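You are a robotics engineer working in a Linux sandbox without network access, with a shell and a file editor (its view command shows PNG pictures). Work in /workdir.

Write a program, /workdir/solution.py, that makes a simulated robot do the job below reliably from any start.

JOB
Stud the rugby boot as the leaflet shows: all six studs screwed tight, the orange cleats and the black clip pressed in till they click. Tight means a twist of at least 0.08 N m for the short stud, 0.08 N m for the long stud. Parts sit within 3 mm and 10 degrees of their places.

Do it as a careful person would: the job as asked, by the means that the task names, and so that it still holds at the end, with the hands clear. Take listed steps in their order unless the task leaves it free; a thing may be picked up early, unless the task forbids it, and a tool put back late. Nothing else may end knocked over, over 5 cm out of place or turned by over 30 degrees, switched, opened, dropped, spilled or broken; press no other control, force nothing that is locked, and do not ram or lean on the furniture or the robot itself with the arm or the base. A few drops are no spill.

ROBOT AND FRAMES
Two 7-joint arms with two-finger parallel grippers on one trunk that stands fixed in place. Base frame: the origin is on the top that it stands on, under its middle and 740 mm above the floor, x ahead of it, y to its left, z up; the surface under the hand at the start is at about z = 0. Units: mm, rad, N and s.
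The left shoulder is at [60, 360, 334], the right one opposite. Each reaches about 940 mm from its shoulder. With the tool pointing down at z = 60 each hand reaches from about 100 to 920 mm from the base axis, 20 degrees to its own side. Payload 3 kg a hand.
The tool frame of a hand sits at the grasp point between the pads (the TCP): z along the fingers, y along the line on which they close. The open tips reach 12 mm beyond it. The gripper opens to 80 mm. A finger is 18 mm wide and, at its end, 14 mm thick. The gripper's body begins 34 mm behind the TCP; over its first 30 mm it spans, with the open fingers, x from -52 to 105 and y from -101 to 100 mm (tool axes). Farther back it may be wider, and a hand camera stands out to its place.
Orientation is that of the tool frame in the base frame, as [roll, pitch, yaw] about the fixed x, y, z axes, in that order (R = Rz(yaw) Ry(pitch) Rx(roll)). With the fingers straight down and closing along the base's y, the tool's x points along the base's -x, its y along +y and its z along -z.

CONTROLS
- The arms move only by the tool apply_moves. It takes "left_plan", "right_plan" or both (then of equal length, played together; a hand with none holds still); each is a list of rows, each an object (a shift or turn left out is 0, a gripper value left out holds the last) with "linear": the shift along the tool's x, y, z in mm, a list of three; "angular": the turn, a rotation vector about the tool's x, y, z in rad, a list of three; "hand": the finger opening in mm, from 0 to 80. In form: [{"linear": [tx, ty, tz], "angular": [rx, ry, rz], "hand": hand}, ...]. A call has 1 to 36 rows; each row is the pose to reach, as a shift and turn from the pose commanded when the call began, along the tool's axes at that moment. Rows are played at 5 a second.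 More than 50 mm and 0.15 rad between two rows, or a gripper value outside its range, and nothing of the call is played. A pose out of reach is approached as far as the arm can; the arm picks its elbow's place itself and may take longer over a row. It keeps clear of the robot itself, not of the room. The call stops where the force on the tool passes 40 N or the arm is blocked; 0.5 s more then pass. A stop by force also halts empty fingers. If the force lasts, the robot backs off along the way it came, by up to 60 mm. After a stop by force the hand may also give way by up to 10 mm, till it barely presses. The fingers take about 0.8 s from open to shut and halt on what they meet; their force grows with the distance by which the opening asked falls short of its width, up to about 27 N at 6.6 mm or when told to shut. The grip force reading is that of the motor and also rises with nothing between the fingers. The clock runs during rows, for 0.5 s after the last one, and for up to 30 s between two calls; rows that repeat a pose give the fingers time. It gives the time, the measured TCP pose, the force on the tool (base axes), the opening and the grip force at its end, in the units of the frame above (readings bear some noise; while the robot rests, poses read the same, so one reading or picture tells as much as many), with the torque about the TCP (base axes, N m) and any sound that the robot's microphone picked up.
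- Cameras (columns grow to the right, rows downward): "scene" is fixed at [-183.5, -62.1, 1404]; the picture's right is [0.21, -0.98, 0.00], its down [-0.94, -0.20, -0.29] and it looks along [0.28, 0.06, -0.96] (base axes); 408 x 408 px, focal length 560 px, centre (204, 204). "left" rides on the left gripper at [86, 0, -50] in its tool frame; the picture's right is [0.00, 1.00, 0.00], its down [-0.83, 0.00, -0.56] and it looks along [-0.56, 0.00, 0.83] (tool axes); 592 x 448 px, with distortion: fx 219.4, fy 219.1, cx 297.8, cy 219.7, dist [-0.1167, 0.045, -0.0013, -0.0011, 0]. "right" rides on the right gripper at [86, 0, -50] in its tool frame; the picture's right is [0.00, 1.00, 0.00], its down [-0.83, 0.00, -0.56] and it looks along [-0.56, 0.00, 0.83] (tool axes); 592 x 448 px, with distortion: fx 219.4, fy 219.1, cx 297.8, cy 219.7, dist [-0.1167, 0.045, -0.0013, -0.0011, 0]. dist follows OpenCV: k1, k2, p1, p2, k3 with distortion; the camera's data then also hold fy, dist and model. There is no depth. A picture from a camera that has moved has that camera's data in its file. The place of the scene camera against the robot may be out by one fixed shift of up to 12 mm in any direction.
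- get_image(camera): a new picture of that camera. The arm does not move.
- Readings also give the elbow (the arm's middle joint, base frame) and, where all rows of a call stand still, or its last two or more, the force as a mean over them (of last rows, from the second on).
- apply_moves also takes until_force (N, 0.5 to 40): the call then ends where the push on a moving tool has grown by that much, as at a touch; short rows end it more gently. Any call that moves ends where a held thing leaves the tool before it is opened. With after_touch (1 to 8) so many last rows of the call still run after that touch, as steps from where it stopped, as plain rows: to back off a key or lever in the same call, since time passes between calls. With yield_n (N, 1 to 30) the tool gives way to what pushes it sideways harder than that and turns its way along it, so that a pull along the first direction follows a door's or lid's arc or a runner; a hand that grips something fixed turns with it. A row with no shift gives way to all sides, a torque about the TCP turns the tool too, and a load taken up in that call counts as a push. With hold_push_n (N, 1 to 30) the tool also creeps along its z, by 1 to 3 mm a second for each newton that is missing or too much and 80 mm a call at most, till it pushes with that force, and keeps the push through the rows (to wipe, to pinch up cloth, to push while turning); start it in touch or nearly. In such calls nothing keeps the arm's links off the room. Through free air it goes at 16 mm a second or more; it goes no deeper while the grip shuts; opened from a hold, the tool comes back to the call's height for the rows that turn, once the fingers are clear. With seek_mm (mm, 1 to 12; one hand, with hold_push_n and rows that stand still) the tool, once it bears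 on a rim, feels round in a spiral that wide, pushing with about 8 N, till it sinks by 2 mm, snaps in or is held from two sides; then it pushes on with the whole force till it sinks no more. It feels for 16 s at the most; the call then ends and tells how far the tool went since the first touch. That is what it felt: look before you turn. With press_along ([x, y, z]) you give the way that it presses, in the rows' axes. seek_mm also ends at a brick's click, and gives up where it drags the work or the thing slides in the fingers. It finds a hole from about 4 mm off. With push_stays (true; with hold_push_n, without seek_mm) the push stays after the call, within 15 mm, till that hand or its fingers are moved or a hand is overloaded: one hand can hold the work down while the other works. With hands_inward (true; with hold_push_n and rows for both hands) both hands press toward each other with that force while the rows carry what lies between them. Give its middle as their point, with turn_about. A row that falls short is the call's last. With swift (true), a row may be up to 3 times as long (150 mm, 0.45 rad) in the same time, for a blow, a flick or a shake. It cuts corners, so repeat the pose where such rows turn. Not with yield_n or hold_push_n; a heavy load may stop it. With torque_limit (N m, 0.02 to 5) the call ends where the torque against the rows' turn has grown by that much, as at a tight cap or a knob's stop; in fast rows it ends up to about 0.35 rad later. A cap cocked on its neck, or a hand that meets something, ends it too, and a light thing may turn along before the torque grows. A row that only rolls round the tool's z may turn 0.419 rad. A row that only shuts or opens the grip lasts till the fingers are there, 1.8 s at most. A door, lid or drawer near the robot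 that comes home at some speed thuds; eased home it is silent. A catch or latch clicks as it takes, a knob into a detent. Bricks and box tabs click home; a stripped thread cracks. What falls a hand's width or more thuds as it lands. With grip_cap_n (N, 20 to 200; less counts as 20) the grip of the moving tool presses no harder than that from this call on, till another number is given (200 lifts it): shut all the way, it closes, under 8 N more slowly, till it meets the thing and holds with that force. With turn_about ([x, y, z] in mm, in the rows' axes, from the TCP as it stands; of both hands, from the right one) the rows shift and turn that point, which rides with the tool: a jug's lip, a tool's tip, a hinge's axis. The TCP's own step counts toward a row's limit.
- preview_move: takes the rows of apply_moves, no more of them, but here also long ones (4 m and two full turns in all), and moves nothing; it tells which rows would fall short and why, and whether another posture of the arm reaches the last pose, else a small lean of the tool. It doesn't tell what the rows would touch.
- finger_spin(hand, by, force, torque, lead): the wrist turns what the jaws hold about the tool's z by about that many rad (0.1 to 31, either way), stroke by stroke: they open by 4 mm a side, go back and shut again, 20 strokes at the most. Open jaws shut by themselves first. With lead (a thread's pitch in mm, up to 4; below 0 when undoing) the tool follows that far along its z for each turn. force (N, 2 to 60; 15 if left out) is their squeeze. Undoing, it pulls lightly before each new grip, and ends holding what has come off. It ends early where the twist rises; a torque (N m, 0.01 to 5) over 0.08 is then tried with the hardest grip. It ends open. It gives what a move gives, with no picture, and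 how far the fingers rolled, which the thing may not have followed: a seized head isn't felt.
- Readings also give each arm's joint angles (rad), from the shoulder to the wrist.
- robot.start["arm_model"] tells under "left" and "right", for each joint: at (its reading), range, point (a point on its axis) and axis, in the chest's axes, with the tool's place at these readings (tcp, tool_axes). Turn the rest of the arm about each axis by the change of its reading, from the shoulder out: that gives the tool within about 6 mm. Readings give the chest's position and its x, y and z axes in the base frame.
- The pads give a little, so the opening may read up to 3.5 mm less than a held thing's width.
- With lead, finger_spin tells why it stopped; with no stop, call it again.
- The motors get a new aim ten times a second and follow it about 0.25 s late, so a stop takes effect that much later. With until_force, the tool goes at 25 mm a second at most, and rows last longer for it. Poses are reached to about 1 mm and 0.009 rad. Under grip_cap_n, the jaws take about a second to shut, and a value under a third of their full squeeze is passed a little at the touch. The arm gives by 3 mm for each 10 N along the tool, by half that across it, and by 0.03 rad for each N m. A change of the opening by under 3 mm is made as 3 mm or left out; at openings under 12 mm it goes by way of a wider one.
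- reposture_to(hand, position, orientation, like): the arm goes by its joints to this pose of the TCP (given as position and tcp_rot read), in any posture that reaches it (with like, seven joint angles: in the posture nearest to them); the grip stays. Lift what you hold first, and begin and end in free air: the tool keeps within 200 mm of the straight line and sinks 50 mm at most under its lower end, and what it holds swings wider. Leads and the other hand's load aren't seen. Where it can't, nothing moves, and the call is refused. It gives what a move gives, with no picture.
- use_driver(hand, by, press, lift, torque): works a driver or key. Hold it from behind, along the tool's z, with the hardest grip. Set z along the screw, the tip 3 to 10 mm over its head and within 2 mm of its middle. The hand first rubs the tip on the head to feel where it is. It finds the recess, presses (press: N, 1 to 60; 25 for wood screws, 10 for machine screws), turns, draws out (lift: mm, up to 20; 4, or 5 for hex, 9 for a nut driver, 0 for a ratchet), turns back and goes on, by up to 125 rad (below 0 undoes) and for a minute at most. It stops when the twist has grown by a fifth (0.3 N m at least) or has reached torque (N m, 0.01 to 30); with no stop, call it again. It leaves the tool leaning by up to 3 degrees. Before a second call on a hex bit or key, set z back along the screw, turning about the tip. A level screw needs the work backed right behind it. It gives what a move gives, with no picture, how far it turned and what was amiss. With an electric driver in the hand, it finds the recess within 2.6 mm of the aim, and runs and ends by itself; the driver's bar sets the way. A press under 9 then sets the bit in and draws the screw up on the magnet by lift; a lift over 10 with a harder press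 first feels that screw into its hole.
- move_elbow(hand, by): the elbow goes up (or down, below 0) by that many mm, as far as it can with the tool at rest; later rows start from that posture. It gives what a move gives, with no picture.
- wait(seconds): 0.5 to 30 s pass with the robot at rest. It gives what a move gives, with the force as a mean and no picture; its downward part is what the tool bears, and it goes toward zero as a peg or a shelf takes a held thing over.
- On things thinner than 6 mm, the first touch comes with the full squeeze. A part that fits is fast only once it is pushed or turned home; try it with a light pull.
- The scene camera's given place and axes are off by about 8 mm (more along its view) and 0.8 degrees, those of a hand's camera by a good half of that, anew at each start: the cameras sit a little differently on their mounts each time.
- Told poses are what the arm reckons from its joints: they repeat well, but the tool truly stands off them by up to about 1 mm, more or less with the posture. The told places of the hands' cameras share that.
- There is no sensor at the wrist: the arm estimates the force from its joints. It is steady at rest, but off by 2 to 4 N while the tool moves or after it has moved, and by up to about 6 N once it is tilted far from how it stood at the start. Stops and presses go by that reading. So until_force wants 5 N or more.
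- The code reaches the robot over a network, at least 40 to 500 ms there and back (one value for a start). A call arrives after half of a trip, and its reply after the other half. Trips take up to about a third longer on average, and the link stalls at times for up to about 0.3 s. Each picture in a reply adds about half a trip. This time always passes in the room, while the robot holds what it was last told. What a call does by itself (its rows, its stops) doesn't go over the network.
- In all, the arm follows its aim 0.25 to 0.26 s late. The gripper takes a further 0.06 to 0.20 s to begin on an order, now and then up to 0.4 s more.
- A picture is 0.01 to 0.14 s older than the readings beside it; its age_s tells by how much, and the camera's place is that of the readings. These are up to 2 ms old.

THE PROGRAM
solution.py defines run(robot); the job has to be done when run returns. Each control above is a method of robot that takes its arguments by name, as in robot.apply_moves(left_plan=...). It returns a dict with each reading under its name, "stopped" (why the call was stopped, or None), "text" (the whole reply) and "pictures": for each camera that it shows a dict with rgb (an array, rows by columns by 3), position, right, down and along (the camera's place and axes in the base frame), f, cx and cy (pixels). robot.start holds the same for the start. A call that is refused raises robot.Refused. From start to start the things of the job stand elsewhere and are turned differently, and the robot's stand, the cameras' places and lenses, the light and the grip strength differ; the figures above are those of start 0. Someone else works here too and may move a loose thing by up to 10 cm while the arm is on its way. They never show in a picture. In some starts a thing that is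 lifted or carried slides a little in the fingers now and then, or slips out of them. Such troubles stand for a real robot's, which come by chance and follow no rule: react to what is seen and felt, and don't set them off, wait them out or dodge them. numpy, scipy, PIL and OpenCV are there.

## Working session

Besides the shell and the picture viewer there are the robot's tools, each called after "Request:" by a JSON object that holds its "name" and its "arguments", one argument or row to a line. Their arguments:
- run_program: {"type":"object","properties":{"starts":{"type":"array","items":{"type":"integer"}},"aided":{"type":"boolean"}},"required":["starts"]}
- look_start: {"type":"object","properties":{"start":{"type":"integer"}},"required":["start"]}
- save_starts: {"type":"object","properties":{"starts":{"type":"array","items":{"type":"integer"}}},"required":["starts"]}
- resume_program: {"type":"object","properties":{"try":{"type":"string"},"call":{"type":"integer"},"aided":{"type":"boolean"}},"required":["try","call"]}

Start 0 reads:
time: 0.0
left_position: [583.0, 328.0, 394.1]
left_tcp_rot: [3.141, 0.0, -3.141]
left_contact_force: [0.0, 0.0, 0.0]
left_moment: [0.0, 0.0, 0.0]
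left_finger_gap: 80.0
left_finger_force: 0.0
left_joint angles: [0.021, -0.11, 0.037, 2.035, 0.005, 1.216, 0.058]
left_elbow: [107.1, 355.9, 656.9]
right_position: [455.3, -168.2, 363.6]
right_tcp_rot: [-3.141, 0.002, 3.142]
right_contact_force: [0.0, 0.0, 0.0]
right_moment: [0.0, 0.0, 0.0]
right_finger_gap: 80.0
right_finger_force: 0.0
right_joint angles: [0.487, -0.353, -0.031, 2.361, -0.012, 1.131, 0.463]
right_elbow: [32.9, -377.1, 659.1]
chest position: [-0.1, 0.2, 334.0]
chest axes: [[1.0, -0.0002, 0.0], [0.0002, 1.0, 0.0], [0.0, 0.0, 1.0]]
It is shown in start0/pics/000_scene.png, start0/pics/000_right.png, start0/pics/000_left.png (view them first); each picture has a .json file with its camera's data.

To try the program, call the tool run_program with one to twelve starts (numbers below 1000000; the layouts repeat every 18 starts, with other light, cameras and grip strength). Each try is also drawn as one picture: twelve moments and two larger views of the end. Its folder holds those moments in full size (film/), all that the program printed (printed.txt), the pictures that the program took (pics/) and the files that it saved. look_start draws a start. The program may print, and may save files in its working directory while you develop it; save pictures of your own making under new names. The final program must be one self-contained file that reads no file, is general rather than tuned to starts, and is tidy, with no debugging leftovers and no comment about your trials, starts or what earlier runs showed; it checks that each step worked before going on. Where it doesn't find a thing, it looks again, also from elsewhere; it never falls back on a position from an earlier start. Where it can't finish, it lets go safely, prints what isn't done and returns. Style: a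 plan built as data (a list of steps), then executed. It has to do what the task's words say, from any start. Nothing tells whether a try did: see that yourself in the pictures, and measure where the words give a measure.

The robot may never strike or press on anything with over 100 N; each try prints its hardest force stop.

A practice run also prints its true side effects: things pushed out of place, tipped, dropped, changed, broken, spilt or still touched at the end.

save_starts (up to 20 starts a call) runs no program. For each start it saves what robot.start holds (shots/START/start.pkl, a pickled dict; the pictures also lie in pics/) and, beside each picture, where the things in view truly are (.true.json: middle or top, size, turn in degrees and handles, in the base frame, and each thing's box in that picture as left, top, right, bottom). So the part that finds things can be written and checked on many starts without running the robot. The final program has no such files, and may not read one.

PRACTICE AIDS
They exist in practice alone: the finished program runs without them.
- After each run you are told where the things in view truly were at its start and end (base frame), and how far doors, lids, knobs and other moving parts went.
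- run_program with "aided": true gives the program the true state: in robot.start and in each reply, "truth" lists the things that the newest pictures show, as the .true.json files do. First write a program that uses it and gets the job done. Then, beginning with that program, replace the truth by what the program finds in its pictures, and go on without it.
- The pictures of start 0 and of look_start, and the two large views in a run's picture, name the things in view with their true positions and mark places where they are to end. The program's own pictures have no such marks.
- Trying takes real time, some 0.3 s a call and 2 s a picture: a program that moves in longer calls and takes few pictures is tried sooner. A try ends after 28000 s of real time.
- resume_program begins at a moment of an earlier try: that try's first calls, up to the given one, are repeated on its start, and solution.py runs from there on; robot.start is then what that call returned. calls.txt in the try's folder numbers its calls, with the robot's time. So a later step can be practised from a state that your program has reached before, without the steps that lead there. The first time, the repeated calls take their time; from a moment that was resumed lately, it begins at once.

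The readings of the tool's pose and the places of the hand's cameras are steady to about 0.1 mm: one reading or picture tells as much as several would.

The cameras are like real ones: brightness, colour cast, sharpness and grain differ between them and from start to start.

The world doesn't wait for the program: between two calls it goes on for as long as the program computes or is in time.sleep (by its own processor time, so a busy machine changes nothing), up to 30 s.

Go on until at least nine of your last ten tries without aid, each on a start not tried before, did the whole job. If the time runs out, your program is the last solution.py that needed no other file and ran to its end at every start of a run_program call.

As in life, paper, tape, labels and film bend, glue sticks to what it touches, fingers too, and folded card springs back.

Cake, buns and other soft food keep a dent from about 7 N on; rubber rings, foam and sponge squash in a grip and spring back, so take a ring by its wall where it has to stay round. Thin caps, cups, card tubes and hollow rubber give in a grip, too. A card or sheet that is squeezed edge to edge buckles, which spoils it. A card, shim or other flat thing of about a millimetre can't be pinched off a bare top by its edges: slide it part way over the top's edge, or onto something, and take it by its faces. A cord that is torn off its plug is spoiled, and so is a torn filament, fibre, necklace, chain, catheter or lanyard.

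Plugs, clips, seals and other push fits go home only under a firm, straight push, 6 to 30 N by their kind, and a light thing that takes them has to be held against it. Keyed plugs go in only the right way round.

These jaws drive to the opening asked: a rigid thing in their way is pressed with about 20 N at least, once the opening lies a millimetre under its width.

```bash
cd /workdir; ls -laR . | head -50; for f in start0/pics/*.json; do echo $f; cat $f; echo; done; nproc; free -g; python3 -V; pip list 2>/dev/null | head -50
```

```text
.:
total 16
drwxr-xr-x  4 agent agent 4096 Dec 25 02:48 .
drwxr-xr-x 22 root  root  4096 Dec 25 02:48 ..
drwxr-xr-x  2 agent agent 4096 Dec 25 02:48 pics
drwxr-xr-x  3 agent agent 4096 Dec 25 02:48 start0

./pics:
total 8
drwxr-xr-x 2 agent agent 4096 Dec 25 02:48 .
drwxr-xr-x 4 agent agent 4096 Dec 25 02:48 ..

./start0:
total 12
drwxr-xr-x 3 agent agent 4096 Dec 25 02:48 .
drwxr-xr-x 4 agent agent 4096 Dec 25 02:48 ..
drwxr-xr-x 2 agent agent 4096 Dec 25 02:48 pics

./start0/pics:
total 872
drwxr-xr-x 2 agent agent   4096 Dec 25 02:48 .
drwxr-xr-x 3 agent agent   4096 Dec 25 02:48 ..
-rw-r--r-- 1 agent agent    273 Jan  1  1970 000_left.json
-rw-r--r-- 1 agent agent 271239 Jan  1  1970 000_left.png
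-rw-r--r-- 1 agent agent    272 Jan  1  1970 000_right.json
-rw-r--r-- 1 agent agent 325162 Jan  1  1970 000_right.png
-rw-r--r-- 1 agent agent    197 Jan  1  1970 000_scene.json
-rw-r--r-- 1 agent agent 267671 Jan  1  1970 000_scene.png
start0/pics/000_left.json
{"position": [495.6, 327.7, 444.2], "right": [-0.0004, 1.0, -0.0004], "down": [0.8275, 0.0005, 0.5613], "along": [0.5613, -0.0001, -0.8275], "f": 219.4, "cx": 297.8, "cy": 219.7, "fy": 219.1, "dist": [-0.1167, 0.045, -0.0013, -0.0011, 0], "model": "radial", "age_s": 0.034}
start0/pics/000_right.json
{"position": [368.1, -168.5, 413.8], "right": [0.0001, 1.0, 0.0002], "down": [0.8268, -0.0001, 0.5625], "along": [0.5625, 0.0002, -0.8268], "f": 219.4, "cx": 297.8, "cy": 219.7, "fy": 219.1, "dist": [-0.1167, 0.045, -0.0013, -0.0011, 0], "model": "radial", "age_s": 0.054}
start0/pics/000_scene.json
{"position": [-183.5, -62.1, 1404.0], "right": [0.2122, -0.9772, 0.0], "down": [-0.9355, -0.2031, -0.2892], "along": [0.2826, 0.0613, -0.9573], "f": 560.5, "cx": 204.0, "cy": 204.0, "age_s": 0.128}
2
               total        used        free      shared  buff/cache   available
Mem:               3           0           3           0           0           3
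Swap:              0           0           0
Python 3.13.15
```

View /workdir/start0/pics/000_scene.png

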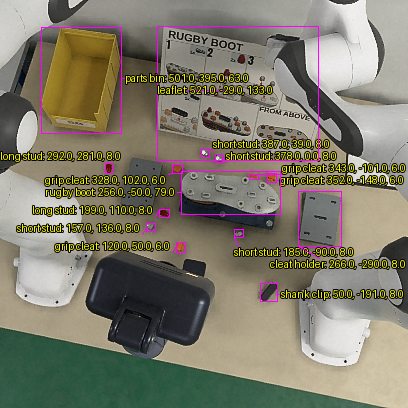

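View /workdir/start0/pics/000_right.png

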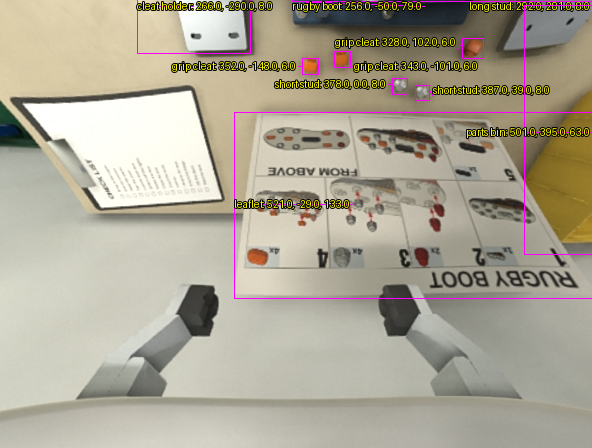

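View /workdir/start0/pics/000_left.png

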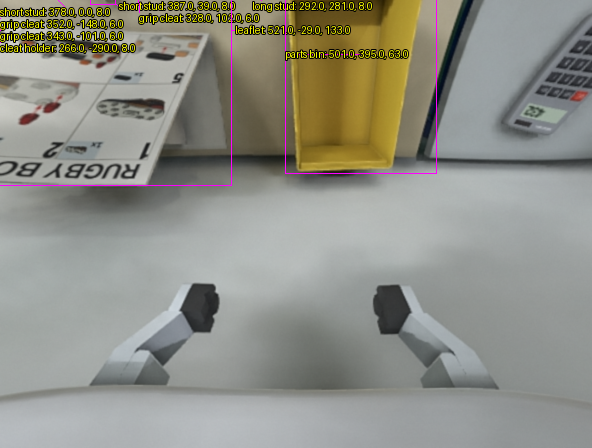

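Request:
{"name": "save_starts", "arguments": {
  "starts": [0,1,2,3,4,5,6,7,8,9,10,11,12,13,14,15,16,17]
}}

```text
shots/0: start.pkl, pics/000_scene.true.json, pics/000_right.true.json, pics/000_left.true.json
shots/1: start.pkl, pics/000_scene.true.json, pics/000_right.true.json, pics/000_left.true.json
shots/2: start.pkl, pics/000_scene.true.json, pics/000_right.true.json, pics/000_left.true.json
shots/3: start.pkl, pics/000_scene.true.json, pics/000_right.true.json, pics/000_left.true.json
shots/4: start.pkl, pics/000_scene.true.json, pics/000_right.true.json, pics/000_left.true.json
shots/5: start.pkl, pics/000_scene.true.json, pics/000_right.true.json, pics/000_left.true.json
shots/6: start.pkl, pics/000_scene.true.json, pics/000_right.true.json, pics/000_left.true.json
shots/7: start.pkl, pics/000_scene.true.json, pics/000_right.true.json, pics/000_left.true.json
shots/8: start.pkl, pics/000_scene.true.json, pics/000_right.true.json, pics/000_left.true.json
shots/9: start.pkl, pics/000_scene.true.json, pics/000_right.true.json, pics/000_left.true.json
shots/10: start.pkl, pics/000_scene.true.json, pics/000_right.true.json, pics/000_left.true.json
shots/11: start.pkl, pics/000_scene.true.json, pics/000_right.true.json, pics/000_left.true.json
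shots/12: start.pkl, pics/000_scene.true.json, pics/000_right.true.json, pics/000_left.true.json
shots/13: start.pkl, pics/000_scene.true.json, pics/000_right.true.json, pics/000_left.true.json
shots/14: start.pkl, pics/000_scene.true.json, pics/000_right.true.json, pics/000_left.true.json
shots/15: start.pkl, pics/000_scene.true.json, pics/000_right.true.json, pics/000_left.true.json
shots/16: start.pkl, pics/000_scene.true.json, pics/000_right.true.json, pics/000_left.true.json
shots/17: start.pkl, pics/000_scene.true.json, pics/000_right.true.json, pics/000_left.true.json
```

```bash
cd /workdir; ls -R shots/0; cat shots/0/pics/000_scene.true.json; python3 -c "
import pickle
d=pickle.load(open('shots/0/start.pkl','rb'))
for k,v in d.items():
    if k=='pictures':
        for c,p in v.items(): print(c,{a:(b.shape if hasattr(b,'shape') and b.ndim>1 else b) for a,b in p.items()})
    else: print(k,':',v)
"; python3 -c "
import numpy, scipy, cv2, PIL; print(numpy.__version__, scipy.__version__, cv2.__version__, PIL.__version__)
import importlib
for m in ['matplotlib','sklearn','torch','skimage','numba']:
    try: importlib.import_module(m); print(m,'ok')
    except Exception as e: print(m,'no')
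"; which gcc g++ cc
```

```text
shots/0:
pics
start.pkl

shots/0/pics:
000_left.json
000_left.png
000_left.true.json
000_right.json
000_right.png
000_right.true.json
000_scene.json
000_scene.png
000_scene.true.json
{"time_s": 0.0, "things": [{"name": "long stud", "centre": [292.0, 281.0, 8.0], "size": [18.0, 16.0, 27.0], "yaw": -76.0, "tilt": 90, "foot_top_z": [0.0, 16.0], "box": [105, 163, 112, 173]}, {"name": "long stud", "centre": [199.0, 110.0, 8.0], "size": [18.0, 16.0, 27.0], "yaw": -16.0, "tilt": 90, "foot_top_z": [0.0, 16.0], "box": [159, 209, 169, 217]}, {"name": "short stud", "centre": [185.0, -90.0, 8.0], "size": [18.0, 16.0, 22.0], "yaw": -137.0, "tilt": 90, "foot_top_z": [0.0, 16.0], "box": [234, 229, 243, 237]}, {"name": "short stud", "centre": [157.0, 136.0, 8.0], "size": [18.0, 16.0, 22.0], "yaw": 166.0, "tilt": 90, "foot_top_z": [0.0, 16.0], "box": [146, 223, 155, 231]}, {"name": "short stud", "centre": [387.0, 39.0, 8.0], "size": [18.0, 16.0, 22.0], "yaw": -41.0, "tilt": 90, "foot_top_z": [0.0, 16.0], "box": [201, 149, 209, 157]}, {"name": "short stud", "centre": [378.0, 0.0, 8.0], "size": [18.0, 16.0, 22.0], "yaw": -38.0, "tilt": 90, "foot_top_z": [0.0, 16.0], "box": [215, 154, 222, 162]}, {"name": "grip cleat", "centre": [120.0, 50.0, 6.0], "size": [24.0, 12.0, 20.0], "yaw": 172.0, "tilt": 95, "foot_top_z": [-1.0, 14.0], "box": [176, 242, 185, 252]}, {"name": "grip cleat", "centre": [352.0, -148.0, 6.0], "size": [24.0, 12.0, 20.0], "yaw": 80.0, "tilt": 95, "foot_top_z": [-1.0, 14.0], "box": [267, 173, 276, 182]}, {"name": "grip cleat", "centre": [328.0, 102.0, 6.0], "size": [24.0, 12.0, 20.0], "yaw": -109.0, "tilt": 95, "foot_top_z": [-1.0, 14.0], "box": [172, 164, 182, 173]}, {"name": "grip cleat", "centre": [343.0, -101.0, 6.0], "size": [24.0, 12.0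, 20.0], "yaw": 94.0, "tilt": 95, "foot_top_z": [-1.0, 14.0], "box": [249, 174, 258, 179]}, {"name": "shank clip", "centre": [50.0, -191.0, 8.0], "size": [54.0, 21.0, 15.0], "yaw": 151.0, "tilt": 0, "foot_top_z": [0.0, 15.0], "box": [260, 283, 277, 301]}, {"name": "leaflet", "centre": [521.0, -29.0, 133.0], "size": [420.0, 193.0, 265.0], "yaw": -91.0, "tilt": 0, "foot_top_z": [0.0, 265.0], "box": [157, 26, 318, 160]}, {"name": "rugby boot", "centre": [256.0, -50.0, 79.0], "size": [245.0, 87.0, 95.0], "yaw": -90.0, "tilt": 0, "foot_top_z": [31.0, 127.0], "box": [181, 171, 280, 214]}, {"name": "parts bin", "centre": [501.0, 395.0, 63.0], "size": [150.0, 235.0, 125.0], "yaw": -87.0, "tilt": 0, "foot_top_z": [0.0, 125.0], "handles": [[387.0, 389.0, 65.0]], "box": [41, 27, 121, 133]}, {"name": "cleat holder", "centre": [266.0, -290.0, 8.0], "size": [92.0, 132.0, 16.0], "yaw": -90.0, "tilt": 0, "foot_top_z": [0.0, 16.0], "box": [298, 191, 341, 246]}]}stopped : None
text : time: 0.0
left_position: [583.0, 328.0, 394.1]
left_tcp_rot: [3.141, 0.0, -3.141]
left_contact_force: [0.0, 0.0, 0.0]
left_moment: [0.0, 0.0, 0.0]
left_finger_gap: 80.0
left_finger_force: 0.0
left_joint angles: [0.021, -0.11, 0.037, 2.035, 0.005, 1.216, 0.058]
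left_elbow: [107.1, 355.9, 656.9]
right_position: [455.3, -168.2, 363.6]
right_tcp_rot: [-3.141, 0.002, 3.142]
right_contact_force: [0.0, 0.0, 0.0]
right_moment: [0.0, 0.0, 0.0]
right_finger_gap: 80.0
right_finger_force: 0.0
right_joint angles: [0.487, -0.353, -0.031, 2.361, -0.012, 1.131, 0.463]
right_elbow: [32.9, -377.1, 659.1]
chest position: [-0.1, 0.2, 334.0]
chest axes: [[1.0, -0.0002, 0.0], [0.0002, 1.0, 0.0], [0.0, 0.0, 1.0]]
time : 0.0
left_position : [583.0, 328.0, 394.1]
left_tcp_rot : [3.141, 0.0, -3.141]
left_contact_force : [0.0, 0.0, 0.0]
left_moment : [0.0, 0.0, 0.0]
left_finger_gap : 80.0
left_finger_force : 0.0
left_joint angles : [0.021, -0.11, 0.037, 2.035, 0.005, 1.216, 0.058]
left_elbow : [107.1, 355.9, 656.9]
right_position : [455.3, -168.2, 363.6]
right_tcp_rot : [-3.141, 0.002, 3.142]
right_contact_force : [0.0, 0.0, 0.0]
right_moment : [0.0, 0.0, 0.0]
right_finger_gap : 80.0
right_finger_force : 0.0
right_joint angles : [0.487, -0.353, -0.031, 2.361, -0.012, 1.131, 0.463]
right_elbow : [32.9, -377.1, 659.1]
chest position : [-0.1, 0.2, 334.0]
chest axes : [[1.0, -0.0002, 0.0], [0.0002, 1.0, 0.0], [0.0, 0.0, 1.0]]
scene {'position': array([-183.5,  -62.1, 1404. ]), 'right': array([ 0.2122, -0.9772,  0.    ]), 'down': array([-0.9355, -0.2031, -0.2892]), 'along': array([ 0.2826,  0.0613, -0.9573]), 'f': 560.5, 'cx': 204.0, 'cy': 204.0, 'age_s': 0.128, 'rgb': (408, 408, 3)}
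right {'position': array([ 368.1, -168.5,  413.8]), 'right': array([1.e-04, 1.e+00, 2.e-04]), 'down': array([ 8.268e-01, -1.000e-04,  5.625e-01]), 'along': array([ 5.625e-01,  2.000e-04, -8.268e-01]), 'f': 219.4, 'cx': 297.8, 'cy': 219.7, 'fy': 219.1, 'dist': array([-0.1167,  0.045 , -0.0013, -0.0011,  0.    ]), 'model': 'radial', 'age_s': 0.054, 'rgb': (448, 592, 3)}
left {'position': array([495.6, 327.7, 444.2]), 'right': array([-4.e-04,  1.e+00, -4.e-04]), 'down': array([8.275e-01, 5.000e-04, 5.613e-01]), 'along': array([ 5.613e-01, -1.000e-04, -8.275e-01]), 'f': 219.4, 'cx': 297.8, 'cy': 219.7, 'fy': 219.1, 'dist': array([-0.1167,  0.045 , -0.0013, -0.0011,  0.    ]), 'model': 'radial', 'age_s': 0.034, 'rgb': (448, 592, 3)}
arm_model : {'left': {'at': [0.02164, -0.11048, 0.03735, 2.03575, 0.00454, 1.21649, 0.05742], 'range': [[-2.86234, 2.86234], [-1.72788, 1.72788], [-2.86234, 2.86234], [0.10472, 3.03687], [-2.86234, 2.86234], [-0.57596, 3.12414], [-3.64774, 2.07694]], 'point': [[60.0, 360.0, 0.0], [60.0, 360.0, 0.0], [25.2, 360.8, 314.1], [107.0, 355.9, 323.2], [495.1, 333.3, 267.3], [495.1, 333.3, 267.3], [583.0, 328.3, 160.3]], 'axis': [[0.0, 0.0, -1.0], [0.0216, 0.9998, 0.0], [0.1102, -0.0024, -0.9939], [0.0587, 0.9983, 0.0041], [-0.9363, 0.0536, 0.3471], [0.0572, 0.9984, -0.0001], [0.0002, 0.0001, 1.0]], 'slides': [False, False, False, False, False, False, False], 'tcp': [582.9, 328.3, 60.3], 'tool_axes': [[-1.0, -0.0003, 0.0002], [-0.0003, 1.0, -0.0001], [-0.0002, -0.0001, -1.0]]}, 'right': {'at': [0.48695, -0.35186, -0.03194, 2.36178, -0.01204, 1.13045, 0.46234], 'range': [[-2.86234, 2.86234], [-1.72788, 1.72788], [-2.86234, 2.86234], [0.10472, 3.03687], [-2.86234, 2.86234], [-0.57596, 3.12414], [-3.64774, 2.07694]], 'point': [[60.0, -360.0, 0.0], [60.0, -360.0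, 0.0], [-36.2, -411.0, 296.7], [33.4, -377.1, 325.1], [376.3, -207.4, 236.5], [376.3, -207.4, 236.5], [455.2, -168.1, 129.6]], 'axis': [[0.0, 0.0, 1.0], [-0.468, 0.8837, 0.0], [-0.3046, -0.1613, 0.9387], [-0.4412, 0.8973, 0.011], [0.8101, 0.4036, -0.4252], [-0.4459, 0.8951, 0.0001], [0.001, 0.0006, -1.0]], 'slides': [False, False, False, False, False, False, False], 'tcp': [455.3, -168.0, 29.6], 'tool_axes': [[-1.0, 0.0002, -0.001], [0.0001, 1.0, 0.0006], [0.001, 0.0006, -1.0]]}}
2.3.5 1.16.1 4.12.0 12.3.0
matplotlib no
sklearn no
torch no
skimage no
numba nowhich: no gcc in (/usr/local/sbin:/usr/local/bin:/usr/sbin:/usr/bin:/sbin:/bin)
which: no g++ in (/usr/local/sbin:/usr/local/bin:/usr/sbin:/usr/bin:/sbin:/bin)
which: no cc in (/usr/local/sbin:/usr/local/bin:/usr/sbin:/usr/bin:/sbin:/bin)
```

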